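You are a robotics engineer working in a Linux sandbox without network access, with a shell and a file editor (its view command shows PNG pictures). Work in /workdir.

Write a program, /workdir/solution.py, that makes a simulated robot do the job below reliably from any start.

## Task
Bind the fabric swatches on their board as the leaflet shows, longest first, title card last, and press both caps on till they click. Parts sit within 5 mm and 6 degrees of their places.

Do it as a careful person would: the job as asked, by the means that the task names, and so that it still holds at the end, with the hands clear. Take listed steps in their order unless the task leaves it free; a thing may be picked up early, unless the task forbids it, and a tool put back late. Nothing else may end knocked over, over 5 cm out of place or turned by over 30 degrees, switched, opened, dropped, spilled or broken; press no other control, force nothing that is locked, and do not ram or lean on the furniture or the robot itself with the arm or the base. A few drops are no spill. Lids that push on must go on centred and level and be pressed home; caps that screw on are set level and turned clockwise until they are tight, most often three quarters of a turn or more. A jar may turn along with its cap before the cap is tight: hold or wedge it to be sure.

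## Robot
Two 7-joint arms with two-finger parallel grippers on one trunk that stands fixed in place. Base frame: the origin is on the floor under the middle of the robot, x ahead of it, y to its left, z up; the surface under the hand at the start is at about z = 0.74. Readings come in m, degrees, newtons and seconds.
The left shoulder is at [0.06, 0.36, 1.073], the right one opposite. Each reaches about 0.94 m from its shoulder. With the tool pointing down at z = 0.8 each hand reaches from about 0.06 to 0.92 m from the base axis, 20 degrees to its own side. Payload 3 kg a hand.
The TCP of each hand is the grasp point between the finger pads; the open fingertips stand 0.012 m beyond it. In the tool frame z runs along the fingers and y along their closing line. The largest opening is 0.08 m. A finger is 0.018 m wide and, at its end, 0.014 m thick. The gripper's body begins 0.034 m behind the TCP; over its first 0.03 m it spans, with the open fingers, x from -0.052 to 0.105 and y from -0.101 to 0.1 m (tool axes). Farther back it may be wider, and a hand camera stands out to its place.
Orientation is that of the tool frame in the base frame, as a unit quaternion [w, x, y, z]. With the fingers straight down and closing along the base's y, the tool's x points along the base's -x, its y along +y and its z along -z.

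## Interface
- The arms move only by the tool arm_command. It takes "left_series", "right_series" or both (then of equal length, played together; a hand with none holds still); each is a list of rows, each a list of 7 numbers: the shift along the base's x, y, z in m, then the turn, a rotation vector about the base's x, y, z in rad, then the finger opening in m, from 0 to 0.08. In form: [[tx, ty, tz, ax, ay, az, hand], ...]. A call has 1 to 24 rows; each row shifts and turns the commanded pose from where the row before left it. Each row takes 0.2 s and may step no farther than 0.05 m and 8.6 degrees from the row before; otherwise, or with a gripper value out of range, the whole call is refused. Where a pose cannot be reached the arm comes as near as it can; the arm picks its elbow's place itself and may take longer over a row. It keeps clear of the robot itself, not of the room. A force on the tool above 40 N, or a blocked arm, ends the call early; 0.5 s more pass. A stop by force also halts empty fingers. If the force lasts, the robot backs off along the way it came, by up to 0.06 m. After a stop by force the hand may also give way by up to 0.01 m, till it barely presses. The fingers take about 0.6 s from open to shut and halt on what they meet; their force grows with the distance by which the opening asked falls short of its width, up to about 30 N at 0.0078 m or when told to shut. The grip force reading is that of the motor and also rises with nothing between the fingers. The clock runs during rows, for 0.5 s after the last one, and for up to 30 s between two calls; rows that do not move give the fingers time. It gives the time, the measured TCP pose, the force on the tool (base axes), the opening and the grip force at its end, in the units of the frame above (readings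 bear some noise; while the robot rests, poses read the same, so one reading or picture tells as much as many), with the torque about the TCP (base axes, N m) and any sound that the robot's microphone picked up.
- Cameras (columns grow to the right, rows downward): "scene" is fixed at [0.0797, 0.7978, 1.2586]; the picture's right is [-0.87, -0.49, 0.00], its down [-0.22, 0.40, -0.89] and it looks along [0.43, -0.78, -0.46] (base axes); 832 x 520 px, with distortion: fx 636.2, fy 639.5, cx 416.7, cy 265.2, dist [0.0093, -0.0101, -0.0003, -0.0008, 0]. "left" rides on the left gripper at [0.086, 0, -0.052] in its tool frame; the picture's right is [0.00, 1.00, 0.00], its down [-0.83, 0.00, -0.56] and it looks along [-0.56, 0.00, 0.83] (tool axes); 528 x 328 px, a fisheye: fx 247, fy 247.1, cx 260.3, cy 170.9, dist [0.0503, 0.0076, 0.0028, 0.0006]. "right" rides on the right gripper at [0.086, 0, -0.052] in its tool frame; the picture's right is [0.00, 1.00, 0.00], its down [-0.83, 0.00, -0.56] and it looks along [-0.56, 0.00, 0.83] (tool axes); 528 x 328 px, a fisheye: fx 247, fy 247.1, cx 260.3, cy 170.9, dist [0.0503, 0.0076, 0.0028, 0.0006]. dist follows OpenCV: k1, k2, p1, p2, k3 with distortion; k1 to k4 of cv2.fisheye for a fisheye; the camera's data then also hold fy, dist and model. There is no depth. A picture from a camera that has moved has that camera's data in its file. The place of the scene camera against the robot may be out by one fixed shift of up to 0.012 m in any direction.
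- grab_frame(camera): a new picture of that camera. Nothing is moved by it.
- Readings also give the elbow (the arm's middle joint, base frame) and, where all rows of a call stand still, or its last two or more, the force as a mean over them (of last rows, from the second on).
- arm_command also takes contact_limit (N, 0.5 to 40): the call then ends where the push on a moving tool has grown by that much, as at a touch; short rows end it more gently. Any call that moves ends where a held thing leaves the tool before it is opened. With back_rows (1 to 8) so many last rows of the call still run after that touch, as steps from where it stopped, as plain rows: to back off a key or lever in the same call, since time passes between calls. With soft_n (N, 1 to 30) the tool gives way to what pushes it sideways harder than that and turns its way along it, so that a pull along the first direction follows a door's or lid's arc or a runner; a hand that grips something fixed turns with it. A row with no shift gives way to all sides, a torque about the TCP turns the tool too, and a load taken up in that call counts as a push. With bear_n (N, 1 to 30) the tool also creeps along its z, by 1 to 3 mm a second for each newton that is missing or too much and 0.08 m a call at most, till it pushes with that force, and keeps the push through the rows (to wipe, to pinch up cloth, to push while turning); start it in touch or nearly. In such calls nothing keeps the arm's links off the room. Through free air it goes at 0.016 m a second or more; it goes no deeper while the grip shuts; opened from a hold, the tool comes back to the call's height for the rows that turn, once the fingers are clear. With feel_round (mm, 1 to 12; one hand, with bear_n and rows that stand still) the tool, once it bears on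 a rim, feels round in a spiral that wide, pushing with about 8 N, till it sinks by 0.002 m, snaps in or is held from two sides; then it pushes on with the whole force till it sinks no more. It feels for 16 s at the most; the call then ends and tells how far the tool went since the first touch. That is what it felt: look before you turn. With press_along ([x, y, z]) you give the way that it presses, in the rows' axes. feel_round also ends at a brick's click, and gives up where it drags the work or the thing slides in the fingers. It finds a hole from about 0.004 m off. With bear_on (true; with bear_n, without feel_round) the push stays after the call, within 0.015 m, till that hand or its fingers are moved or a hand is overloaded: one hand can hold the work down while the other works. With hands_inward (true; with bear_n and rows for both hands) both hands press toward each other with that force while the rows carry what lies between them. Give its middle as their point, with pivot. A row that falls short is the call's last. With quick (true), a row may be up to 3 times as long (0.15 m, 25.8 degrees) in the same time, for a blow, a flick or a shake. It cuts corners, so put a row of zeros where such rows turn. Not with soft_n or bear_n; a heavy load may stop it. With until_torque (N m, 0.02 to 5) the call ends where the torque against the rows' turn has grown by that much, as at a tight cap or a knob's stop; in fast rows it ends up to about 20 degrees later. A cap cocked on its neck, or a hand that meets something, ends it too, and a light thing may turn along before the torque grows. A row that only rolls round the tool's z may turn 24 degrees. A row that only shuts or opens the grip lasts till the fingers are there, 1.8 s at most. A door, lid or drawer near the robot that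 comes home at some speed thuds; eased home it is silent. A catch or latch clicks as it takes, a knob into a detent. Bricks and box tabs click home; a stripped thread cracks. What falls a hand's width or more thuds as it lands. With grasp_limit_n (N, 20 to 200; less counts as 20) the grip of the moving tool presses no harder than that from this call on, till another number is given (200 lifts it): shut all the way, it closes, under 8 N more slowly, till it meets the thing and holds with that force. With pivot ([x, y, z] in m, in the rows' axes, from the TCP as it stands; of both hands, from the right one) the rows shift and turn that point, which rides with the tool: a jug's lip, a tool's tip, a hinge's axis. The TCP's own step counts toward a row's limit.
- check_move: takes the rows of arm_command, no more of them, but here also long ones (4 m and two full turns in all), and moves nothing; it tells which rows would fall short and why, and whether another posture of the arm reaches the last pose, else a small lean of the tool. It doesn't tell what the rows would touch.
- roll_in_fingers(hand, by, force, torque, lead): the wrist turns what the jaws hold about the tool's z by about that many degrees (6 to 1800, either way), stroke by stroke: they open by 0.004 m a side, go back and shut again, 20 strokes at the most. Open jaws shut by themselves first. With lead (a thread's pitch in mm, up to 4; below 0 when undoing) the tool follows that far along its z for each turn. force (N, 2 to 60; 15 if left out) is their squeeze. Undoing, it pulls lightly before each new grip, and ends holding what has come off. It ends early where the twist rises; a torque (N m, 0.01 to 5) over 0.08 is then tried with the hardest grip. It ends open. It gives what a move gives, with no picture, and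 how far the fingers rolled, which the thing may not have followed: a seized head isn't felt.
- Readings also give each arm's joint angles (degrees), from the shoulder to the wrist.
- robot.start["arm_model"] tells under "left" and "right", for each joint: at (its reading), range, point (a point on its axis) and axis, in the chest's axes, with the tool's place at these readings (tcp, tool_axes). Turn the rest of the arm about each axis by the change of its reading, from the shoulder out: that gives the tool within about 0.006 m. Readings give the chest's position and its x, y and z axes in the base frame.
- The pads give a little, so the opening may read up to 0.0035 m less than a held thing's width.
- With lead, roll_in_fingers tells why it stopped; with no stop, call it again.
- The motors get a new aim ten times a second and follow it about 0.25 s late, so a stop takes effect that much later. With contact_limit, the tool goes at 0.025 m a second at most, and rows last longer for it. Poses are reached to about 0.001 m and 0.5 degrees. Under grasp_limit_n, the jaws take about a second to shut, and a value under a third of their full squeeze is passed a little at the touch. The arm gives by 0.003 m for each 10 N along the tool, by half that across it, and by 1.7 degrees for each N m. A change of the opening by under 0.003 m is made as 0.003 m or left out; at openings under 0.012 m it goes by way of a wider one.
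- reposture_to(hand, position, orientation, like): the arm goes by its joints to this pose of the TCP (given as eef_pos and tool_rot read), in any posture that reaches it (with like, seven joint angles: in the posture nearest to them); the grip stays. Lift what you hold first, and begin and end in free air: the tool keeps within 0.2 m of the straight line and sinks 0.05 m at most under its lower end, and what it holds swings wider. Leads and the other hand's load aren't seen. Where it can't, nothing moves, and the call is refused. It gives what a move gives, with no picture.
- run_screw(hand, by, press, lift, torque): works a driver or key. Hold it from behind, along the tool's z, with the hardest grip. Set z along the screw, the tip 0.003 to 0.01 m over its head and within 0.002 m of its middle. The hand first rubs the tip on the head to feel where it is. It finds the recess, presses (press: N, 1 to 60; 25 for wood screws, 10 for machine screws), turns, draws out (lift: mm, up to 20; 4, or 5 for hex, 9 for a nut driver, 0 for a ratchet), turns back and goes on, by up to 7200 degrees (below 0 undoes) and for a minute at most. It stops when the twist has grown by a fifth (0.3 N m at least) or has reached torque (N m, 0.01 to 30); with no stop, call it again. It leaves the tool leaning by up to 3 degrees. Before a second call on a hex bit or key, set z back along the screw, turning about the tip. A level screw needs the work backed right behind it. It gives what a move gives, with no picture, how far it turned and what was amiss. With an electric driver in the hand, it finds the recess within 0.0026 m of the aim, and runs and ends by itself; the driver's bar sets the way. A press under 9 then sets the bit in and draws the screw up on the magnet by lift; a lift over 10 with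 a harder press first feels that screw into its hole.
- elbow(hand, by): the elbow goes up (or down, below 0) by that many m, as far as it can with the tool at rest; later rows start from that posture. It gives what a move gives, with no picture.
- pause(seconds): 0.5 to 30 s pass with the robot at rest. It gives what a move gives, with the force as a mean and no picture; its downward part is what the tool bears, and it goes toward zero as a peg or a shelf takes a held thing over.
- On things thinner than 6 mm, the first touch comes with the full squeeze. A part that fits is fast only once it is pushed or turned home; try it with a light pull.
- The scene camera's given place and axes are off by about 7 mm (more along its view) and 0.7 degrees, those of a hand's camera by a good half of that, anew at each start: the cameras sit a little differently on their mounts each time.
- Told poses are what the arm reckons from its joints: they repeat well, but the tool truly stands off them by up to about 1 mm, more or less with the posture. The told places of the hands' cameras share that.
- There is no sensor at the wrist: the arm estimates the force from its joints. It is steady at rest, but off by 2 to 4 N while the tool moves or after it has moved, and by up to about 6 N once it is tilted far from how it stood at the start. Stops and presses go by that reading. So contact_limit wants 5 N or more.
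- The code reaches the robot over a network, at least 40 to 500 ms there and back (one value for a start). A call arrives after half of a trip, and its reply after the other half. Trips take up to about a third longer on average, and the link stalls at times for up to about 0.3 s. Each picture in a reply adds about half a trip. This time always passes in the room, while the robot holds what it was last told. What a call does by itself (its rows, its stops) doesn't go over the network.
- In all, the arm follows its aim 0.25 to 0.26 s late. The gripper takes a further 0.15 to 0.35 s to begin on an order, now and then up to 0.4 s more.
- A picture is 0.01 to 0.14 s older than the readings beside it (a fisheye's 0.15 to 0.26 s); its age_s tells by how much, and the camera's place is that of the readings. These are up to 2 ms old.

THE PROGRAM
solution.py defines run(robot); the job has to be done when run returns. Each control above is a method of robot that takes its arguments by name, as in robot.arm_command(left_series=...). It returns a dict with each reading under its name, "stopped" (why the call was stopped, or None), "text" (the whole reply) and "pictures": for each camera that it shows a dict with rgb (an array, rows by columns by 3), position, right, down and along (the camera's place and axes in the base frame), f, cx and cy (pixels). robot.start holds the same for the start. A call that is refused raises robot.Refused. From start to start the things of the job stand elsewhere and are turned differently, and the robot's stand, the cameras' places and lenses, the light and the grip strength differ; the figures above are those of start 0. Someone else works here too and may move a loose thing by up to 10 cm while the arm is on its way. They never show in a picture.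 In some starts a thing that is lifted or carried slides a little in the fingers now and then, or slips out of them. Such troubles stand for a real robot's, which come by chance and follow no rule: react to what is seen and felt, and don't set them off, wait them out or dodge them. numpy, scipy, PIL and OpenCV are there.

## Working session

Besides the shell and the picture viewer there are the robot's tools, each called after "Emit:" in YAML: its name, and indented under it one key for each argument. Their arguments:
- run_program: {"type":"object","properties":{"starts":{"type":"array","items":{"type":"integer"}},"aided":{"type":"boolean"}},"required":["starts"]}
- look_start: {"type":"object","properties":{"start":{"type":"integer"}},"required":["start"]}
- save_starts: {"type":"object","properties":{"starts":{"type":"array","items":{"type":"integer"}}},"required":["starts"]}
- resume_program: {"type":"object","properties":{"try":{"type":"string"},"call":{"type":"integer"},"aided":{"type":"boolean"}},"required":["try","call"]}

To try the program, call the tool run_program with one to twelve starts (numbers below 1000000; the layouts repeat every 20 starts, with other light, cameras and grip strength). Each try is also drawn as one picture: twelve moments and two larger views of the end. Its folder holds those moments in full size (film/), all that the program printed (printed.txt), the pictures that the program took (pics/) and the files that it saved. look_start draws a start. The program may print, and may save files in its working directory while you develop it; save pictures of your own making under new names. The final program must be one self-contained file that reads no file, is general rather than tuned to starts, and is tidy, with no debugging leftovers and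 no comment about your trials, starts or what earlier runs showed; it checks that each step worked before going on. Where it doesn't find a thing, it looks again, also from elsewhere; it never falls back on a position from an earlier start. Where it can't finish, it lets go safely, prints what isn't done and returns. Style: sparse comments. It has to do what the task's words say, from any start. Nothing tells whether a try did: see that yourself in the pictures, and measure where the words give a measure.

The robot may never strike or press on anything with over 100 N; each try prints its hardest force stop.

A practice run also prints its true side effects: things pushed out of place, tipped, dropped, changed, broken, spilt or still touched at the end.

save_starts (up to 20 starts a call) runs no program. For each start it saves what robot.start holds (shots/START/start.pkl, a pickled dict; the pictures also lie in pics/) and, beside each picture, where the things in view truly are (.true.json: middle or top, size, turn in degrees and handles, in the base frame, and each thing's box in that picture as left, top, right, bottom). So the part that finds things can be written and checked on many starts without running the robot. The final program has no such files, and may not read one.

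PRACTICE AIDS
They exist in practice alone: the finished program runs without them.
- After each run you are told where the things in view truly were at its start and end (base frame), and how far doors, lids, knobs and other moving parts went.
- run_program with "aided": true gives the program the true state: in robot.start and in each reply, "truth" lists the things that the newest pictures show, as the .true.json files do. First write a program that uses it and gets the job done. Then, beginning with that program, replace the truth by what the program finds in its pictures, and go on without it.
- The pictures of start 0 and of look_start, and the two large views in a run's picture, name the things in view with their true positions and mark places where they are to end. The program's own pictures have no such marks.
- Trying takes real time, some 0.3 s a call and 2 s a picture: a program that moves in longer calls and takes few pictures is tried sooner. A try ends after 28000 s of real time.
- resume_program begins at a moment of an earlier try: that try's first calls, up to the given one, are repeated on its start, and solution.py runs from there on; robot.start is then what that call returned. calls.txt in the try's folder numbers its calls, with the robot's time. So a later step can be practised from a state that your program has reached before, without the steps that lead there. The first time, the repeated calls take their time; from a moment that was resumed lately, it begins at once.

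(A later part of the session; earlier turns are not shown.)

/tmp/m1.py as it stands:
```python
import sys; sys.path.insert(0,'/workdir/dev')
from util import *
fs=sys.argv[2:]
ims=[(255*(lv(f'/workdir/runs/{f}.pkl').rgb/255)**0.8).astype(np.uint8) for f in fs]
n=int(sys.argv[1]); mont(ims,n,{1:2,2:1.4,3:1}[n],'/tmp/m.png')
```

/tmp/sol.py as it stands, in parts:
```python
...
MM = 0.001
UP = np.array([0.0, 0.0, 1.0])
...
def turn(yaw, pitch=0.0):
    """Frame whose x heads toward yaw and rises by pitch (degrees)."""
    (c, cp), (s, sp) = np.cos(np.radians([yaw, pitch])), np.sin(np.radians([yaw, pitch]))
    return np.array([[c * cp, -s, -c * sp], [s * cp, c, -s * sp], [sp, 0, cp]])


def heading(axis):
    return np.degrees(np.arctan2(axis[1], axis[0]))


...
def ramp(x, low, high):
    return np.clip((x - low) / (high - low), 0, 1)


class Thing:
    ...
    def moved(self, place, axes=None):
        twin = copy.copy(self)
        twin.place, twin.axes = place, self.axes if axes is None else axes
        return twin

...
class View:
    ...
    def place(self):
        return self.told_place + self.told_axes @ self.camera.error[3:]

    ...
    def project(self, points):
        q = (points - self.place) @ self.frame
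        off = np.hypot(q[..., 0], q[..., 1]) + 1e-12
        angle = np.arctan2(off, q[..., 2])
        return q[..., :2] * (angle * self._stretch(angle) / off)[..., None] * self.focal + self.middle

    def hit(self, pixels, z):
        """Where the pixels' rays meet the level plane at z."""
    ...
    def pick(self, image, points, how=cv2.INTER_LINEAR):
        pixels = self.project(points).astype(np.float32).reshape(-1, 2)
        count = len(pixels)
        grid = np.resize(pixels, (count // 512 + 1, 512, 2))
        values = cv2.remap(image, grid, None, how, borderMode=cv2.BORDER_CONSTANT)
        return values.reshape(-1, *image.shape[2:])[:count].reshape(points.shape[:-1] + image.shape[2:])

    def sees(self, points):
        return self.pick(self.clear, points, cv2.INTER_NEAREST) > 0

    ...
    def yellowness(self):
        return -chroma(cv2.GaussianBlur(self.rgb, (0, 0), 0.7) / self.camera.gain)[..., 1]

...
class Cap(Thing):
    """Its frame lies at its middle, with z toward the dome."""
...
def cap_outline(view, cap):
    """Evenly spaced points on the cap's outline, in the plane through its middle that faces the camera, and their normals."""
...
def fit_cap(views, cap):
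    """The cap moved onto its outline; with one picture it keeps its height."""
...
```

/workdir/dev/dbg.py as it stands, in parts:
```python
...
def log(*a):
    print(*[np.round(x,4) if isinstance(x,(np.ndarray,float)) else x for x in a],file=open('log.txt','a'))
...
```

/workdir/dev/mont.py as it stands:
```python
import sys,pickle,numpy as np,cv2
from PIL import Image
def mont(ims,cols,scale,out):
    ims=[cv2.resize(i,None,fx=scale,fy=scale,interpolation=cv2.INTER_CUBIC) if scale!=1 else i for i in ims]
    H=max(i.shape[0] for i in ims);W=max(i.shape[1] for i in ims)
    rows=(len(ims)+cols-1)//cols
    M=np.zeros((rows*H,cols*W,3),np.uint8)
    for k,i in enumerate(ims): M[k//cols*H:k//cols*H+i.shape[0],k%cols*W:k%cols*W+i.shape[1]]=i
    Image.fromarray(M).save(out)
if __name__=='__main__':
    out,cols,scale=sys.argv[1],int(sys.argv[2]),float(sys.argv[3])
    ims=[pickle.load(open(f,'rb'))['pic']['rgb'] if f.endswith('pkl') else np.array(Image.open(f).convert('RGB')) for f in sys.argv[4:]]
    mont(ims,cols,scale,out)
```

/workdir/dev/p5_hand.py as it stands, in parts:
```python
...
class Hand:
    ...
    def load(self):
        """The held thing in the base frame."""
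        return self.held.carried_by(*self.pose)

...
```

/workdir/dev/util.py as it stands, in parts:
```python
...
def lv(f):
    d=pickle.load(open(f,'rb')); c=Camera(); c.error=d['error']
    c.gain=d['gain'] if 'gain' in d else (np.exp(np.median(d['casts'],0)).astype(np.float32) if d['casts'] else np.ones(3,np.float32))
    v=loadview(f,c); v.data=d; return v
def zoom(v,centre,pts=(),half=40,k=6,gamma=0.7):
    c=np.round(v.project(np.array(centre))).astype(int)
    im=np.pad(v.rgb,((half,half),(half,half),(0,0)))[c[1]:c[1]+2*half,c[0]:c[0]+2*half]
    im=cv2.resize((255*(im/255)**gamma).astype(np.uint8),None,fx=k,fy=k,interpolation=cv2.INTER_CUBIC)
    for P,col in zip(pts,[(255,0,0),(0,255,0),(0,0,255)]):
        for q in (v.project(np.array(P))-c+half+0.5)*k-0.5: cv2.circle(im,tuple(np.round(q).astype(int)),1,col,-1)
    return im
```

Emit:
run_program:
  starts: [7,16,3,12]
  aided: true

```text
start 7: the program ran to its end; ended at 1020 s after 579 calls; force stops 0; side effects: none; picture: runs/030_start7/film.png
truly, at the start (base frame, m): swatch board middle [0.625, 0.07, 0.771], turned -93.0 degrees; fabric swatch middle [0.656, -0.175, 0.753], turned -80.0 degrees; fabric swatch middle [0.644, 0.35, 0.753], turned -103.0 degrees; fabric swatch middle [0.603, 0.181, 0.753], turned -103.0 degrees; fabric swatch middle [0.686, -0.346, 0.753], turned -80.0 degrees; fabric swatch middle [0.664, 0.435, 0.753], turned -103.0 degrees; fabric swatch middle [0.641, -0.089, 0.753], turned -80.0 degrees; fabric swatch middle [0.624, 0.265, 0.753], turned -103.0 degrees; title card middle [0.671, -0.261, 0.753], turned -80.0 degrees; brass cap middle [0.42, -0.003, 0.748], turned -173.0 degrees; brass cap middle [0.611, 0.001, 0.748], turned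 154.0 degrees; card rest middle [0.663, -0.218, 0.745], turned -80.0 degrees; card rest middle [0.634, 0.308, 0.745], turned -103.0 degrees; swatch leaflet middle [0.88, 0.083, 0.873], turned -96.0 degrees
truly, at the end (base frame, m): swatch board middle [0.602, 0.071, 0.771], turned -93.0 degrees; fabric swatch middle [0.599, 0.071, 0.754], turned -93.0 degrees; fabric swatch middle [0.606, 0.07, 0.759], turned -93.0 degrees; fabric swatch middle [0.614, 0.069, 0.764], turned -93.0 degrees; fabric swatch middle [0.621, 0.069, 0.769], turned -93.0 degrees; fabric swatch middle [0.628, 0.069, 0.774], turned -93.0 degrees; fabric swatch middle [0.636, 0.068, 0.779], turned -93.0 degrees; fabric swatch middle [0.643, 0.068, 0.784], turned -93.0 degrees; title card middle [0.65, 0.068, 0.789], turned -93.0 degrees; brass cap middle [0.669, 0.051, 0.8], turned -149.0 degrees; brass cap middle [0.72, 0.079, 0.748], turned 161.0 degrees; card rest middle [0.634, 0.308, 0.745], turned -103.0 degrees; card rest middle [0.663, -0.218, 0.745], turned -80.0 degrees; mitten pack middle [0.59, -0.73, 0.748], turned -4.0 degrees; folded bib middle [0.45, -0.73, 0.748], turned 3.0 degrees; teal mailer left inner wall middle [0.488, -0.836, 0.741], turned to 0.0 degrees (shut 90.0, open 0.0)
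truly, parts that move: teal mailer left inner wall turns from 90 (shut) to 0 (open) degrees: 0 at the start, 0 to 0 on the way, 0 at the end
A cap sits on its post and was pressed hard, but no click was heard.
Done: all cards are bound and both caps are on.

start 16: the program ran to its end; ended at 1143 s after 632 calls; force stops 0; side effects: none; picture: runs/030_start16/film.png
truly, at the start (base frame, m): swatch board middle [0.715, 0.006, 0.771], turned -90.0 degrees; fabric swatch middle [0.606, -0.2, 0.753], turned -81.0 degrees; fabric swatch middle [0.596, 0.276, 0.753], turned -71.0 degrees; fabric swatch middle [0.652, 0.111, 0.753], turned -71.0 degrees; fabric swatch middle [0.633, -0.372, 0.753], turned -81.0 degrees; fabric swatch middle [0.568, 0.359, 0.753], turned -71.0 degrees; fabric swatch middle [0.592, -0.114, 0.753], turned -81.0 degrees; fabric swatch middle [0.624, 0.194, 0.753], turned -71.0 degrees; title card middle [0.62, -0.286, 0.753], turned -81.0 degrees; brass cap middle [0.56, -0.04, 0.748], turned 34.0 degrees; brass cap middle [0.772, -0.108, 0.748], turned 118.0 degrees; card rest middle [0.61, 0.235, 0.745], turned -71.0 degrees; card rest middle [0.613, -0.243, 0.745], turned -81.0 degrees
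truly, at the end (base frame, m): swatch board middle [0.727, 0.003, 0.771], turned -89.0 degrees; fabric swatch middle [0.723, 0.004, 0.754], turned -89.0 degrees; fabric swatch middle [0.731, 0.004, 0.759], turned -89.0 degrees; fabric swatch middle [0.739, 0.003, 0.764], turned -89.0 degrees; fabric swatch middle [0.746, 0.004, 0.769], turned -90.0 degrees; fabric swatch middle [0.754, 0.005, 0.774], turned -90.0 degrees; fabric swatch middle [0.761, 0.004, 0.779], turned -89.0 degrees; fabric swatch middle [0.768, 0.004, 0.784], turned -89.0 degrees; title card middle [0.776, 0.004, 0.789], turned -90.0 degrees; brass cap middle [0.795, -0.011, 0.8], turned 177.0 degrees; brass cap middle [0.794, 0.021, 0.8], turned 134.0 degrees; card rest middle [0.613, -0.243, 0.745], turned -81.0 degrees; card rest middle [0.61, 0.235, 0.745], turned -71.0 degrees; folded bib middle [0.55, -0.78, 0.748], turned 3.0 degrees; mitten pack middle [0.69, -0.78, 0.748], turned -4.0 degrees
Done: all cards are bound and both caps are on.

start 3: the program ran to its end; ended at 945 s after 562 calls; force stops 0; side effects: none; picture: runs/030_start3/film.png
truly, at the start (base frame, m): swatch board middle [0.624, -0.007, 0.771], turned -76.0 degrees; fabric swatch middle [0.636, -0.214, 0.753], turned -89.0 degrees; fabric swatch middle [0.605, 0.275, 0.753], turned -96.0 degrees; fabric swatch middle [0.586, 0.102, 0.753], turned -96.0 degrees; fabric swatch middle [0.64, -0.388, 0.753], turned -89.0 degrees; fabric swatch middle [0.614, 0.362, 0.753], turned -96.0 degrees; fabric swatch middle [0.634, -0.127, 0.753], turned -89.0 degrees; fabric swatch middle [0.595, 0.189, 0.753], turned -96.0 degrees; title card middle [0.638, -0.301, 0.753], turned -89.0 degrees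; brass cap middle [0.436, 0.235, 0.748], turned -121.0 degrees; brass cap middle [0.494, -0.28, 0.748], turned 31.0 degrees; card rest middle [0.637, -0.258, 0.745], turned -89.0 degrees; card rest middle [0.6, 0.232, 0.745], turned -96.0 degrees
truly, at the end (base frame, m): swatch board middle [0.624, -0.003, 0.771], turned -78.0 degrees; fabric swatch middle [0.621, -0.004, 0.754], turned -78.0 degrees; fabric swatch middle [0.628, -0.003, 0.759], turned -78.0 degrees; fabric swatch middle [0.635, 0.0, 0.764], turned -78.0 degrees; fabric swatch middle [0.643, 0.001, 0.769], turned -78.0 degrees; fabric swatch middle [0.65, 0.002, 0.774], turned -78.0 degrees; fabric swatch middle [0.657, 0.003, 0.779], turned -77.0 degrees; fabric swatch middle [0.665, 0.004, 0.784], turned -77.0 degrees; title card middle [0.672, 0.007, 0.789], turned -78.0 degrees; brass cap middle [0.687, 0.026, 0.8], turned 113.0 degrees; brass cap middle [0.694, -0.005, 0.8], turned -9.0 degrees; card rest middle [0.625, -0.291, 0.745], turned -73.0 degrees; card rest middle [0.602, 0.225, 0.745], turned -96.0 degrees; mitten pack middle [0.59, -0.78, 0.748], turned -4.0 degrees; folded bib middle [0.45, -0.78, 0.748], turned 3.0 degrees; swatch leaflet middle [0.861, -0.111, 0.873], turned -96.0 degrees
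Done: all cards are bound and both caps are on.

start 12: the program ran to its end; ended at 990 s after 521 calls; force stops 0; side effects: none; picture: runs/030_start12/film.png
truly, at the start (base frame, m): swatch board middle [0.737, 0.052, 0.771], turned 85.0 degrees; fabric swatch middle [0.724, -0.131, 0.753], turned -90.0 degrees; fabric swatch middle [0.703, 0.33, 0.753], turned -101.0 degrees; fabric swatch middle [0.669, 0.159, 0.753], turned -101.0 degrees; fabric swatch middle [0.724, -0.305, 0.753], turned -90.0 degrees; fabric swatch middle [0.72, 0.415, 0.753], turned -101.0 degrees; fabric swatch middle [0.724, -0.044, 0.753], turned -90.0 degrees; fabric swatch middle [0.686, 0.245, 0.753], turned -101.0 degrees; title card middle [0.724, -0.218, 0.753], turned -90.0 degrees; brass cap middle [0.52, 0.287, 0.748], turned 109.0 degrees; brass cap middle [0.606, -0.048, 0.748], turned -140.0 degrees; card rest middle [0.724, -0.174, 0.745], turned -90.0 degrees; card rest middle [0.695, 0.287, 0.745], turned -101.0 degrees; swatch leaflet middle [0.959, 0.053, 0.873], turned -92.0 degrees
truly, at the end (base frame, m): swatch board middle [0.739, 0.052, 0.771], turned 85.0 degrees; fabric swatch middle [0.742, 0.052, 0.754], turned 85.0 degrees; fabric swatch middle [0.735, 0.053, 0.759], turned 86.0 degrees; fabric swatch middle [0.728, 0.053, 0.764], turned 85.0 degrees; fabric swatch middle [0.72, 0.053, 0.769], turned 85.0 degrees; fabric swatch middle [0.713, 0.055, 0.774], turned 85.0 degrees; fabric swatch middle [0.705, 0.055, 0.779], turned 85.0 degrees; fabric swatch middle [0.697, 0.055, 0.784], turned 84.0 degrees; title card middle [0.69, 0.057, 0.789], turned 86.0 degrees; brass cap middle [0.673, 0.074, 0.8], turned 74.0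 degrees; brass cap middle [0.67, 0.042, 0.8], turned -117.0 degrees; card rest middle [0.695, 0.288, 0.745], turned -101.0 degrees; mitten pack middle [0.64, -0.73, 0.748], turned -4.0 degrees; folded bib middle [0.5, -0.73, 0.748], turned 3.0 degrees; card rest middle [0.724, -0.174, 0.745], turned -90.0 degrees; teal mailer left inner wall middle [0.538, -0.836, 0.741], turned to 0.0 degrees (shut 90.0, open 0.0)
truly, parts that move: teal mailer left inner wall turns from 90 (shut) to 0 (open) degrees: 0 at the start, 0 to 0 on the way, 0 at the end
Done: all cards are bound and both caps are on.
```

```bash
cd /workdir; python dev/rep.py 030; n=$(grep -n "EXAMINE_CAP" runs/030_start7/log.txt | head -1 | cut -d: -f1); sed -n "$n,\$p" runs/030_start7/log.txt | cut -c1-170 | grep -v "play . 1  " | tail -150
```

```text
030_start3 Done: all cards are bound and both caps are on. inj=10 homeF=22 seekC=14 shove=6 touch9=1 pickF=2 slip=1 setF=3
     END [('card rest', np.float64(0.007), 0.0), ('card rest', np.float64(0.035), 16.0)] caps [(0.8, 0), (0.8, 0)] board moved 4
030_start7 A cap sits on its post and was pressed hard, but no click was heard. / Done: all cards are bound and both caps inj=11 homeF=19 seekC=13 shove=3 slip=1 touch7=1 put=4 str=1 oor=1 held=2 setF=2 hard=2 capmiss=2
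     END cards ok caps [(0.8, 0), (0.748, 0)] board moved 23
030_start12 Done: all cards are bound and both caps are on. inj=7 homeF=15 seekC=8 touch9=1 put=5 held=2 slip=1 setF=2 shove=1
     END cards ok caps [(0.8, 0), (0.8, 0)] board moved 2
030_start16 Done: all cards are bound and both caps are on. inj=10 homeF=25 seekC=12 shove=4 put=6 held=1 pickF=1 seekB=1 setF=2
     END cards ok caps [(0.8, 0), (0.8, 0)] board moved 12
  board ([691.1, 64.2, 802.0], -3.9, 32.1, 0.7)
INJECTED DROP
  play l 6  -> [0.6926, 0.0806, 0.824] hd 26 ln 5 F [1.1, -1.0, 1.2] op 0.0282 t 800.0   
  look v152.pkl
REGARD_CAP None
SET_CAP False
  play l 12  -> [0.6297, 0.0806, 0.8598] hd -15 ln 20 F [0.8, -0.6, -1.9] op 0.0 t 803.4   
  look v153.pkl
  board ([690.2, 63.4, 802.0], -2.4, 31.9, 0.6)
  play l 5  -> [0.6318, 0.0956, 0.8894] hd -14 ln 20 F [0.1, -1.4, -1.3] op 0.0 t 805.3   
  look v154.pkl
  play l 5  -> [0.6315, 0.079, 0.835] hd -15 ln 20 F [-0.5, 0.0, -0.4] op 0.0 t 807.4   
  look v155.pkl
  play l 7  -> [0.6352, 0.0216, 0.8349] hd -15 ln 20 F [0.3, -1.4, -1.5] op 0.0 t 809.7   
  look v156.pkl
  play l 9  -> [0.6649, 0.1267, 0.8348] hd -15 ln 20 F [0.5, -0.5, -1.5] op 0.0 t 812.4   
  look v157.pkl
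EXAMINE_CAP at [692.3, 63.0, 800.0] dome -90/90 sup 0.75 | err [-0.7, -1.0, 1.0] true tilt 90 yaw 180
PLAN_CAP right hd -90 lean -26 op 0.034 off [0.0, 0.0, 8.3]
  play l 15  -> [0.5798, 0.4398, 0.9195] hd 35 ln 5 F [0.4, -0.3, -2.0] op 0.0 t 816.8   
  play r 19  -> [0.693, 0.12, 0.8401] hd -90 ln -26 F [-0.9, -1.0, -2.3] op 0.0342 t 821.4   
  look v158.pkl
  play r 3  -> [0.6926, 0.0643, 0.8406] hd -90 ln -26 F [-1.8, 0.3, -1.5] op 0.0342 t 822.9   
  play r 2 {'contact_limit': 9} -> [0.6918, 0.0651, 0.8333] hd -90 ln -26 F [-1.5, -0.2, -2.1] op 0.0342 t 824.1   
  look v159.pkl
  play r 7 {'contact_limit': 9} -> [0.6931, 0.0657, 0.8077] hd -90 ln -26 F [-2.2, -1.1, -0.8] op 0.0342 t 827.1   
  play r 4 {'grasp_limit_n': 25} -> [0.6929, 0.0661, 0.8081] hd -90 ln -26 F [-2.2, -0.2, 0.2] op 0.0159 t 829.7   
  look v160.pkl
  play r 2  -> [0.6929, 0.0659, 0.839] hd -90 ln -26 F [-1.5, -0.2, -1.9] op 0.0159 t 831.0   
PICK_CAP True
PUT_DOWN
INJECTED DROP
  play r 7  -> [0.6126, 0.0296, 0.8403] hd -73 ln 4 F [-1.6, -0.6, 0.2] op 0.0279 t 833.2   
  play r 4  -> [0.6125, 0.0296, 0.8403] hd -73 ln 4 F [-1.5, -0.6, 0.2] op 0.0279 t 834.7   
  play r 19  -> [0.5797, -0.4392, 0.9198] hd -35 ln 6 F [-1.1, 0.8, -0.6] op 0.0279 t 839.1   
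  play l 13  -> [0.6292, 0.0802, 0.86] hd -15 ln 20 F [0.3, -0.3, -2.2] op 0.0 t 842.4   
  look v161.pkl
  board ([690.5, 64.3, 802.0], -3.7, 32.3, 0.8)
  play l 7  -> [0.5533, 0.0497, 0.8902] hd -21 ln 20 F [1.1, 0.7, -1.7] op 0.0 t 844.7   
  look v162.pkl
  play l 7  -> [0.652, 0.0218, 0.8351] hd -19 ln 20 F [-0.1, 0.5, -2.2] op 0.0 t 847.3   
  look v163.pkl
  play l 7  -> [0.652, -0.0375, 0.8352] hd -19 ln 20 F [-0.8, -1.9, -1.8] op 0.0 t 849.6   
  look v164.pkl
  play l 9  -> [0.6876, 0.0678, 0.8351] hd -19 ln 20 F [-0.2, -0.9, -1.6] op 0.0 t 852.3   
  look v165.pkl
EXAMINE_CAP at [711.1, 1.6, 749.6] dome 0/144 sup 0.88 | err [-0.9, -1.4, 0.6] true tilt 144 yaw -157
PLAN_CAP None
  play l 33  -> [0.7113, 0.0017, 0.8396] hd 180 ln 0 F [0.2, 0.9, -1.7] op 0.0 t 862.0   
  play l 3 {'contact_limit': 9} -> [0.712, 0.0018, 0.7884] hd 180 ln 0 F [0.4, -0.2, -0.2] op 0.0 t 864.9   
  play l 13 {'contact_limit': 6} -> [0.7123, 0.0014, 0.7726] hd 180 ln 0 F [0.2, -0.1, -0.7] op 0.0 t 868.0 STOP the force on the tool changed by as much as w  
  play l 13 {'bear_n': 6} -> [0.6538, 0.0009, 0.7671] hd 180 ln -0 F [2.9, 0.6, 6.2] op 0.0 t 871.3   
  play l 4  -> [0.6518, 0.002, 0.8358] hd 180 ln -0 F [1.6, -0.5, -1.5] op 0.0 t 872.7   
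  play l 4  -> [0.6518, 0.002, 0.8358] hd 180 ln -0 F [1.5, -0.4, -1.5] op 0.0696 t 875.0   
SHOVE [0.6531 0.0009 0.7496]
  play l 33  -> [0.631, 0.0794, 0.8599] hd -15 ln 20 F [0.9, 0.1, -1.8] op 0.0696 t 883.0   
  look v166.pkl
  board ([666.3, 63.4, 802.0], -3.9, 31.9, 0.8)
  play l 5  -> [0.5936, 0.023, 0.8902] hd -21 ln 20 F [-0.8, -0.6, -2.0] op 0.0696 t 884.9   
  look v167.pkl
  play l 5  -> [0.6296, 0.0231, 0.8349] hd -20 ln 20 F [-0.4, -1.7, -1.5] op 0.0696 t 887.0   
  look v168.pkl
  play l 7  -> [0.6268, -0.0354, 0.8343] hd -20 ln 20 F [-0.1, 1.0, -2.1] op 0.0696 t 889.3   
  look v169.pkl
  play l 9  -> [0.6653, 0.0675, 0.8354] hd -20 ln 20 F [0.7, 1.0, -1.4] op 0.0696 t 892.0   
  look v170.pkl
EXAMINE_CAP at [687.3, 0.9, 748.6] dome -180/0 sup 0.82 | err [-0.7, -1.1, 0.6] true tilt 0 yaw -18
PLAN_CAP right hd -220 lean 5 op 0.034 off [0.0, 0.0, 6.3]
  play l 17  -> [0.5795, 0.4399, 0.9202] hd 35 ln 5 F [0.6, -0.1, -2.2] op 0.0696 t 897.3   
  play r 31  -> [0.7282, -0.0326, 0.8385] hd -220 ln 5 F [-1.3, -0.5, 0.2] op 0.0339 t 904.9   
  look v171.pkl
  play r 3  -> [0.6876, 0.002, 0.839] hd -220 ln 5 F [-0.5, -0.4, 0.4] op 0.0339 t 906.4   
  play r 3 {'contact_limit': 9} -> [0.6883, 0.0019, 0.7799] hd -220 ln 5 F [-0.7, -0.1, 0.4] op 0.0339 t 909.6   
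  look v172.pkl
  play r 7 {'contact_limit': 9} -> [0.6882, 0.0018, 0.7547] hd -220 ln 5 F [-0.2, 0.7, -0.2] op 0.0339 t 912.5   
  play r 4 {'grasp_limit_n': 25} -> [0.6882, 0.0018, 0.7546] hd -220 ln 5 F [-0.2, 0.7, -0.1] op 0.0156 t 915.0   
  look v173.pkl
  play r 4  -> [0.6878, 0.0016, 0.8402] hd -220 ln 5 F [-0.8, -1.1, -2.2] op 0.0156 t 916.7   
PICK_CAP True
  play r 27  -> [0.6065, 0.0938, 0.8352] hd -64 ln 5 F [-1.3, 0.1, 0.1] op 0.0156 t 923.5   
  look v174.pkl
REGARD_CAP [-1.8, -0.8, -7.4]
  board ([666.9, 65.1, 802.0], -3.7, 32.0, 0.8)
  play r 3  -> [0.6691, 0.079, 0.8231] hd -64 ln 5 F [-1.2, 0.4, -1.0] op 0.0156 t 925.2   
  look v175.pkl
REGARD_CAP [-1.8, -2.0, -14.0]
  play r 2  -> [0.6702, 0.0809, 0.8303] hd -64 ln 6 F [-0.8, 0.2, -1.3] op 0.0156 t 933.6   
  look v176.pkl
REGARD_CAP [-1.8, -2.0, -14.0]
  play r 9 {'contact_limit': 7} -> [0.6704, 0.0807, 0.8186] hd -64 ln 6 F [-1.4, -0.3, 0.1] op 0.0156 t 939.8   
  play r 6 {'contact_limit': 14} -> [0.6707, 0.0813, 0.8162] hd -64 ln 6 F [-1.9, -0.1, 1.2] op 0.0156 t 941.5 STOP the force on the tool changed by as much as w  
  play r 6 {'contact_limit': 22} -> [0.6712, 0.0807, 0.8153] hd -64 ln 5 F [-1.5, -0.9, 1.1] op 0.0156 t 943.4 STOP the force on the tool changed by as much as w  
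  play r 6 {'contact_limit': 30} -> [0.673, 0.0826, 0.8148] hd -64 ln 5 F [-6.4, -4.9, 22.5] op 0.0156 t 945.3   
  play r 4  -> [0.6731, 0.0827, 0.8152] hd -64 ln 5 F [-0.9, -0.4, 0.9] op 0.0246 t 947.9   
  play r 7  -> [0.6416, 0.1299, 0.8206] hd -64 ln 5 F [-0.3, -1.0, 0.4] op 0.0246 t 949.9   
  play r 2  -> [0.6427, 0.1312, 0.8347] hd -64 ln 5 F [0.6, 1.3, -1.1] op 0.0246 t 951.0   
  look v177.pkl
  board None
PRESS_CAP True
SET_CAP True
  play r 21  -> [0.3782, -0.034, 0.8351] hd 35 ln 4 F [-0.3, 0.3, -1.2] op 0.0246 t 956.1   
  look v178.pkl
  play r 7  -> [0.4268, -0.0665, 0.8346] hd 35 ln 4 F [-1.3, -1.2, -0.2] op 0.0246 t 958.4   
  look v179.pkl
  play r 9  -> [0.3634, 0.0226, 0.8355] hd 35 ln 4 F [-0.4, 1.4, 0.3] op 0.0246 t 961.1   
  look v180.pkl
EXAMINE_CAP at [419.6, -3.3, 748.0] dome -180/0 sup 0.82 | err [-0.4, -0.3, 0.0] true tilt 0 yaw -173
PLAN_CAP right hd 10 lean 5 op 0.034 off [0.0, 0.0, 6.3]
  play r 9  -> [0.3689, -0.0122, 0.8401] hd 10 ln 5 F [-0.3, 0.2, -0.7] op 0.0336 t 965.5   
  look v181.pkl
  play r 3  -> [0.4194, -0.0035, 0.8395] hd 10 ln 5 F [-0.7, -0.6, -0.3] op 0.0336 t 967.0   
  play r 3 {'contact_limit': 9} -> [0.4187, -0.0033, 0.7797] hd 10 ln 5 F [-0.9, -0.4, 0.8] op 0.0336 t 970.2   
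  look v182.pkl
  play r 7 {'contact_limit': 9} -> [0.4189, -0.0034, 0.7545] hd 10 ln 5 F [-0.5, 0.2, -0.1] op 0.0336 t 973.2   
  play r 4 {'grasp_limit_n': 25} -> [0.4183, -0.0038, 0.7546] hd 10 ln 5 F [-0.5, 0.4, 0.0] op 0.0162 t 975.5   
  look v183.pkl
  play r 4  -> [0.4183, -0.0039, 0.8398] hd 10 ln 5 F [-2.1, -0.3, -1.0] op 0.0162 t 977.1   
PICK_CAP True
  play r 11  -> [0.6458, 0.003, 0.8347] hd 34 ln 5 F [-1.2, -0.5, -0.2] op 0.0162 t 980.1   
  look v184.pkl
REGARD_CAP [0.3, 0.3, -7.1]
  board ([668.9, 66.7, 802.0], -4.0, 32.0, 0.8)
  play r 3  -> [0.6673, 0.0497, 0.8229] hd 34 ln 5 F [-1.2, -1.4, -0.9] op 0.0162 t 981.7   
  look v185.pkl
REGARD_CAP [0.3, 0.3, -7.1]
  play r 9 {'contact_limit': 7} -> [0.6673, 0.0501, 0.8151] hd 34 ln 5 F [-0.1, -0.7, 0.0] op 0.0162 t 991.4 STOP the force on the tool changed by as much as w  
  play r 7  -> [0.6479, 0.0036, 0.8351] hd 34 ln 5 F [-0.8, 0.7, 0.8] op 0.0162 t 993.5   
  look v186.pkl
REGARD_CAP [0.3, 0.3, -7.1]
  board ([668.9, 67.1, 802.0], -4.0, 32.0, 0.8)
  play r 3  -> [0.669, 0.0521, 0.8226] hd 34 ln 5 F [0.0, 0.7, -0.7] op 0.0162 t 995.1   
  look v187.pkl
REGARD_CAP [0.3, 0.3, -7.1]
  play r 9 {'contact_limit': 7} -> [0.6691, 0.0516, 0.8164] hd 34 ln 5 F [-0.5, 0.5, 0.4] op 0.0162 t 1001.9 STOP the force on the tool changed by as much as w  
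  play r 7  -> [0.648, 0.0043, 0.8346] hd 34 ln 5 F [-0.4, -0.1, -1.0] op 0.0162 t 1004.0   
  look v188.pkl
REGARD_CAP [0.3, 0.3, -7.1]
  board ([669.0, 67.0, 802.0], -4.0, 32.0, 0.8)
  play r 3  -> [0.6653, 0.0494, 0.823] hd 34 ln 5 F [-0.3, -0.5, -0.4] op 0.0162 t 1005.7   
  look v189.pkl
REGARD_CAP [0.3, 0.3, -7.1]
  play r 9 {'contact_limit': 7} -> [0.6663, 0.0491, 0.8115] hd 34 ln 5 F [-1.7, 0.3, 0.5] op 0.0162 t 1009.3   
  play r 6 {'contact_limit': 14} -> [0.667, 0.0496, 0.8068] hd 34 ln 5 F [-0.5, -0.8, 0.4] op 0.0162 t 1011.1 STOP the force on the tool changed by as much as w ['heard: 
  play r 4  -> [0.6669, 0.0496, 0.8068] hd 34 ln 5 F [-0.3, -0.6, 0.1] op 0.0252 t 1013.0   
  play r 7  -> [0.6214, 0.0193, 0.8347] hd 34 ln 5 F [-0.8, -0.7, 0.8] op 0.0252 t 1015.0   
  look v190.pkl
  board None
PRESS_CAP True
SET_CAP True
  play r 19  -> [0.5791, -0.4396, 0.9199] hd -35 ln 5 F [-1.2, 0.6, 0.1] op 0.0252 t 1019.8   
```

```bash
cd /workdir; python - <<'E'
import sys; sys.path.insert(0,'/workdir/dev')
from util import *
for n in range(173,179):
    v=lv('runs/030_start7/v%03d.pkl'%n)
    print(n,np.round(v.tcp,4),[(t['centre'],t['tilt']) for t in v.truth if 'cap' in t['name']])
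E
python /tmp/m1.py 3 030_start7/v173 030_start7/v174 030_start7/v175 030_start7/v176 030_start7/v177 030_start7/v184; grep -n "t 9[2-5][0-9]\.[0-9]" runs/030_start7/log.txt | cut -c1-150
```

```text
173 [0.6882 0.0018 0.7546] [([0.42, -0.003, 0.748], 0), ([0.688, 0.002, 0.748], 0)]
174 [0.6065 0.0938 0.8352] [([0.42, -0.003, 0.748], 0), ([0.607, 0.093, 0.829], 0)]
175 [0.6697 0.0797 0.8201] [([0.42, -0.003, 0.748], 0), ([0.67, 0.079, 0.814], 1)]
176 [0.6704 0.0804 0.8267] [([0.42, -0.003, 0.748], 0), ([0.67, 0.08, 0.821], 0)]
177 [0.6427 0.1312 0.8347] [([0.42, -0.003, 0.748], 0), ([0.678, 0.081, 0.803], 59)]
178 [ 0.3782 -0.034   0.8351] [([0.42, -0.003, 0.748], 0), ([0.678, 0.081, 0.803], 59)]
740:  play r 27  -> [0.6065, 0.0938, 0.8352] hd -64 ln 5 F [-1.3, 0.1, 0.1] op 0.0156 t 923.5   
744:  play r 3  -> [0.6691, 0.079, 0.8231] hd -64 ln 5 F [-1.2, 0.4, -1.0] op 0.0156 t 925.2   
745:  play r 1  -> [0.6692, 0.0804, 0.8207] hd -64 ln 6 F [-1.5, -0.9, -1.2] op 0.0156 t 926.1   
746:  play r 1  -> [0.6693, 0.0803, 0.8207] hd -64 ln 6 F [-1.5, -0.8, -1.2] op 0.0156 t 927.0   
747:  play r 1  -> [0.6693, 0.0788, 0.8192] hd -64 ln 6 F [-1.0, -0.6, -0.8] op 0.0156 t 927.9   
748:  play r 1  -> [0.6697, 0.0794, 0.82] hd -64 ln 6 F [-0.6, 0.1, -0.7] op 0.0156 t 928.7   
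749:  play r 1  -> [0.6691, 0.0806, 0.8214] hd -64 ln 5 F [-0.3, -0.1, -1.1] op 0.0156 t 929.6   
750:  play r 1  -> [0.6697, 0.0797, 0.82] hd -64 ln 6 F [-0.1, 1.5, -0.1] op 0.0156 t 930.5   
751:  play r 1  -> [0.6697, 0.0797, 0.8202] hd -64 ln 6 F [-0.1, 1.5, -0.1] op 0.0156 t 931.3   
752:  play r 1  -> [0.6697, 0.0797, 0.8201] hd -64 ln 6 F [-0.1, 1.5, -0.1] op 0.0156 t 932.2   
755:  play r 2  -> [0.6702, 0.0809, 0.8303] hd -64 ln 6 F [-0.8, 0.2, -1.3] op 0.0156 t 933.6   
756:  play r 1  -> [0.6707, 0.0798, 0.8273] hd -64 ln 6 F [-0.8, 0.9, -1.0] op 0.0156 t 934.5   
757:  play r 1  -> [0.6702, 0.0807, 0.8273] hd -64 ln 6 F [-0.7, 0.6, -1.3] op 0.0156 t 935.3   
758:  play r 1  -> [0.6707, 0.0798, 0.8264] hd -64 ln 6 F [-0.5, -0.2, -1.4] op 0.0156 t 936.2   
759:  play r 1  -> [0.6704, 0.0804, 0.8267] hd -64 ln 6 F [-0.4, 0.3, -1.1] op 0.0156 t 937.1   
762:  play r 9 {'contact_limit': 7} -> [0.6704, 0.0807, 0.8186] hd -64 ln 6 F [-1.4, -0.3, 0.1] op 0.0156 t 939.8   
763:  play r 6 {'contact_limit': 14} -> [0.6707, 0.0813, 0.8162] hd -64 ln 6 F [-1.9, -0.1, 1.2] op 0.0156 t 941.5 STOP the force on the tool changed 
764:  play r 6 {'contact_limit': 22} -> [0.6712, 0.0807, 0.8153] hd -64 ln 5 F [-1.5, -0.9, 1.1] op 0.0156 t 943.4 STOP the force on the tool changed 
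765:  play r 6 {'contact_limit': 30} -> [0.673, 0.0826, 0.8148] hd -64 ln 5 F [-6.4, -4.9, 22.5] op 0.0156 t 945.3   
766:  play r 4  -> [0.6731, 0.0827, 0.8152] hd -64 ln 5 F [-0.9, -0.4, 0.9] op 0.0246 t 947.9   
767:  play r 7  -> [0.6416, 0.1299, 0.8206] hd -64 ln 5 F [-0.3, -1.0, 0.4] op 0.0246 t 949.9   
768:  play r 2  -> [0.6427, 0.1312, 0.8347] hd -64 ln 5 F [0.6, 1.3, -1.1] op 0.0246 t 951.0   
773:  play r 21  -> [0.3782, -0.034, 0.8351] hd 35 ln 4 F [-0.3, 0.3, -1.2] op 0.0246 t 956.1   
775:  play r 7  -> [0.4268, -0.0665, 0.8346] hd 35 ln 4 F [-1.3, -1.2, -0.2] op 0.0246 t 958.4   
```

View /tmp/m.png

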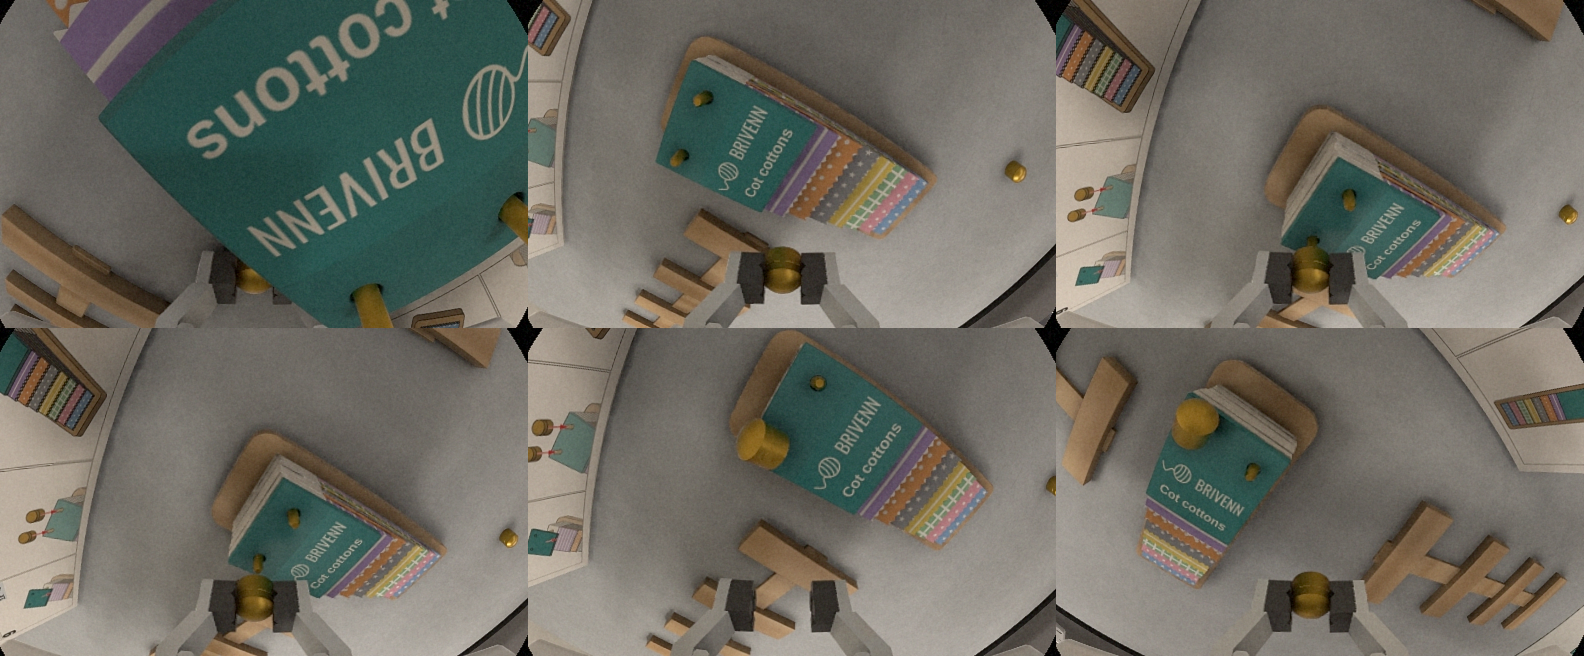

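```bash
cd /workdir; python - <<'E'
import sys; sys.path.insert(0,'/workdir/dev')
from util import *
from PIL import Image
ims=[]
for n,hold in ((173,(0,0,-6.5)),(174,(-1.8,-0.8,-7.4)),(175,(-1.8,-0.8,-7.4)),(176,(-1.8,-2,-14))):
    v=lv('runs/030_start7/v%03d.pkl'%n); H=turn(heading(v.axes[:,1])+90)
    last=Cap(v.tcp+H@np.array(hold)*MM,turn(0))
    F=[fit_cap([v],last.moved(last.place-s*MM*UP)) for s in (0,3,6)]
    for g in F: print(n,np.round((g.place-v.tcp)@H*1000,1),round(g.support,2),np.round((v.hit(v.project(g.place),v.tcp[2]-0.0065)-v.tcp)@H*1000,1))
    g=max(F,key=lambda g:g.support)
    ims.append(zoom(v,last.place,[cap_outline(v,last)[0],cap_outline(v,g)[0]],half=40,k=5))
Image.fromarray(np.hstack(ims)).save('/tmp/m.png')
E
```

```text
173 [ 0.2  0.3 -6.5] 0.39 [ 0.2  0.3 -6.5]
173 [-3.7  0.6 -9.5] 0.3 [ 0.1  0.5 -6.5]
173 [  2.6   1.3 -12.5] 0.23 [ 9.5  1.1 -6.5]
174 [-1.7 -0.7 -7.4] 0.58 [-0.6 -0.8 -6.5]
174 [ -5.5  -0.7 -10.4] 0.6 [-0.5 -0.8 -6.5]
174 [ -0.3  -2.5 -13.4] 0.19 [ 7.7 -2.5 -6.5]
175 [-1.3 -0.9 -7.4] 0.45 [-0.2 -0.9 -6.5]
175 [ -5.   -0.8 -10.4] 0.48 [-0.1 -0.9 -6.5]
175 [ -0.6  -3.3 -13.4] 0.31 [ 7.4 -3.3 -6.5]
176 [ -1.4  -1.1 -14. ] 0.28 [ 7.3 -1.2 -6.5]
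176 [ -4.  -2. -17.] 0.41 [ 8.  -2.1 -6.5]
176 [ -1.2  -2.6 -20. ] 0.31 [13.2 -2.7 -6.5]
```

View /tmp/m.png

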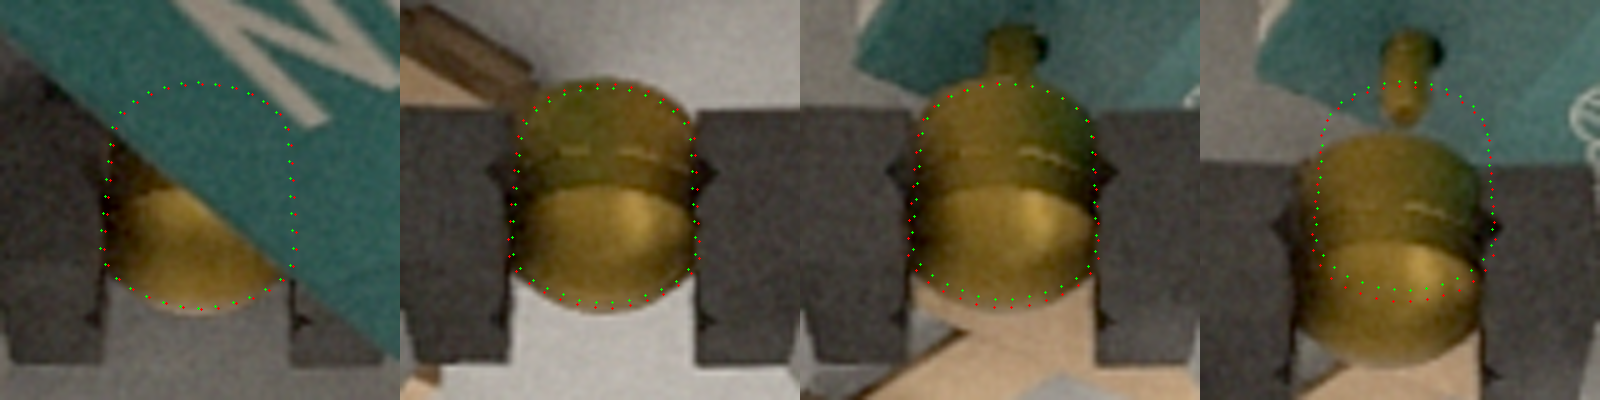

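```bash
cd /workdir; cat > /tmp/t18.py <<'E'
import sys; sys.path.insert(0,'/workdir/dev')
from util import *
import re
if not os.path.exists('/tmp/heldcaps.json'):
    out=[]
    for r in sorted(glob.glob('/workdir/runs/0[23]*_start*')+glob.glob('/workdir/runs/01[4-9]*_start*')):
        if not os.path.exists(r+'/log.txt'): continue
        L=open(r+'/log.txt').read().split('\n')
        for i,l in enumerate(L):
            if l.startswith('REGARD_CAP [') and 'look' in L[i-1]: out.append(r+'/'+L[i-1].split()[1])
    json.dump(out,open('/tmp/heldcaps.json','w'))
F=json.load(open('/tmp/heldcaps.json')); print(len(F))
def fill(view,yellow,cap):
    points,normals=cap_outline(view,cap)
    inner,outer=(ramp(view.pick(yellow,points+s*normals),0.4,0.9) for s in (-1.2*MM,1.2*MM))
    return float(np.mean((inner-outer)*view.sees(points)))
res=[]
for f in F:
    v=lv(f); T=[t for t in v.truth or [] if 'cap' in t['name']]
    if not T: continue
    t=min(T,key=lambda t:np.linalg.norm(t['centre']-v.tcp))
    if np.linalg.norm(t['centre']-v.tcp)>0.02 or t['tilt']>10: continue
    c=Cap(np.array(t['centre']),turn(0)); H=turn(heading(v.axes[:,1])+90); Y=v.yellowness()
    row=[]
    for up in (0,4,8):
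        last=c.moved(c.place+up*MM*UP)
        fits=[fit_cap([v],last.moved(last.place-s*MM*UP)) for s in (0,3,6,9)]
        err=lambda g: np.linalg.norm(v.hit(v.project(g.place),c.place[2])-c.place)*1000
        a=max(fits[:3],key=lambda g:g.support); b=max(fits,key=lambda g:fill(v,Y,g)); d=max(fits,key=lambda g:fill(v,Y,g)+g.support)
        good=[(g.support,fill(v,Y,g)) for g in fits if err(g)<3.6]; bad=[(g.support,fill(v,Y,g)) for g in fits if err(g)>5]
        row.append((err(a),err(b),err(d),*(np.max(good,0) if good else (np.nan,)*2),*(np.max(bad,0) if bad else (np.nan,)*2)))
    res.append(row)
    if max(max(r[:3]) for r in row)>4.5: print(f[-24:],np.round(row,2).tolist())
R=np.array(res); print(len(R)); print((R[:,:,:3]>4.5).sum(0))
for k,n in zip(range(3,7),('good sup','good fill','bad sup','bad fill')): print(n,np.round(np.nanpercentile(R[:,:,k],[0,1,5,50,95,99,100]),2))
E
time python /tmp/t18.py
```

```text
431
uns/016_start18/v085.pkl [[0.89, 0.93, 0.93, 0.52, 0.46, 0.16, 0.05], [1.04, 1.04, 1.04, 0.51, 0.46, 0.43, 0.11], [5.6, 0.9, 0.9, 0.54, 0.47, 0.49, 0.1]]
431
[[0 0 0]
 [0 0 0]
 [1 0 0]]
good sup [0.36 0.46 0.51 0.61 0.68 0.73 0.76]
good fill [0.28 0.31 0.35 0.43 0.52 0.55 0.6 ]
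bad sup [0.   0.05 0.09 0.23 0.37 0.43 0.49]
bad fill [-0.02 -0.    0.    0.05  0.17  0.22  0.25]
real	0m26.452s
user	0m25.158s
sys	0m0.950s
```

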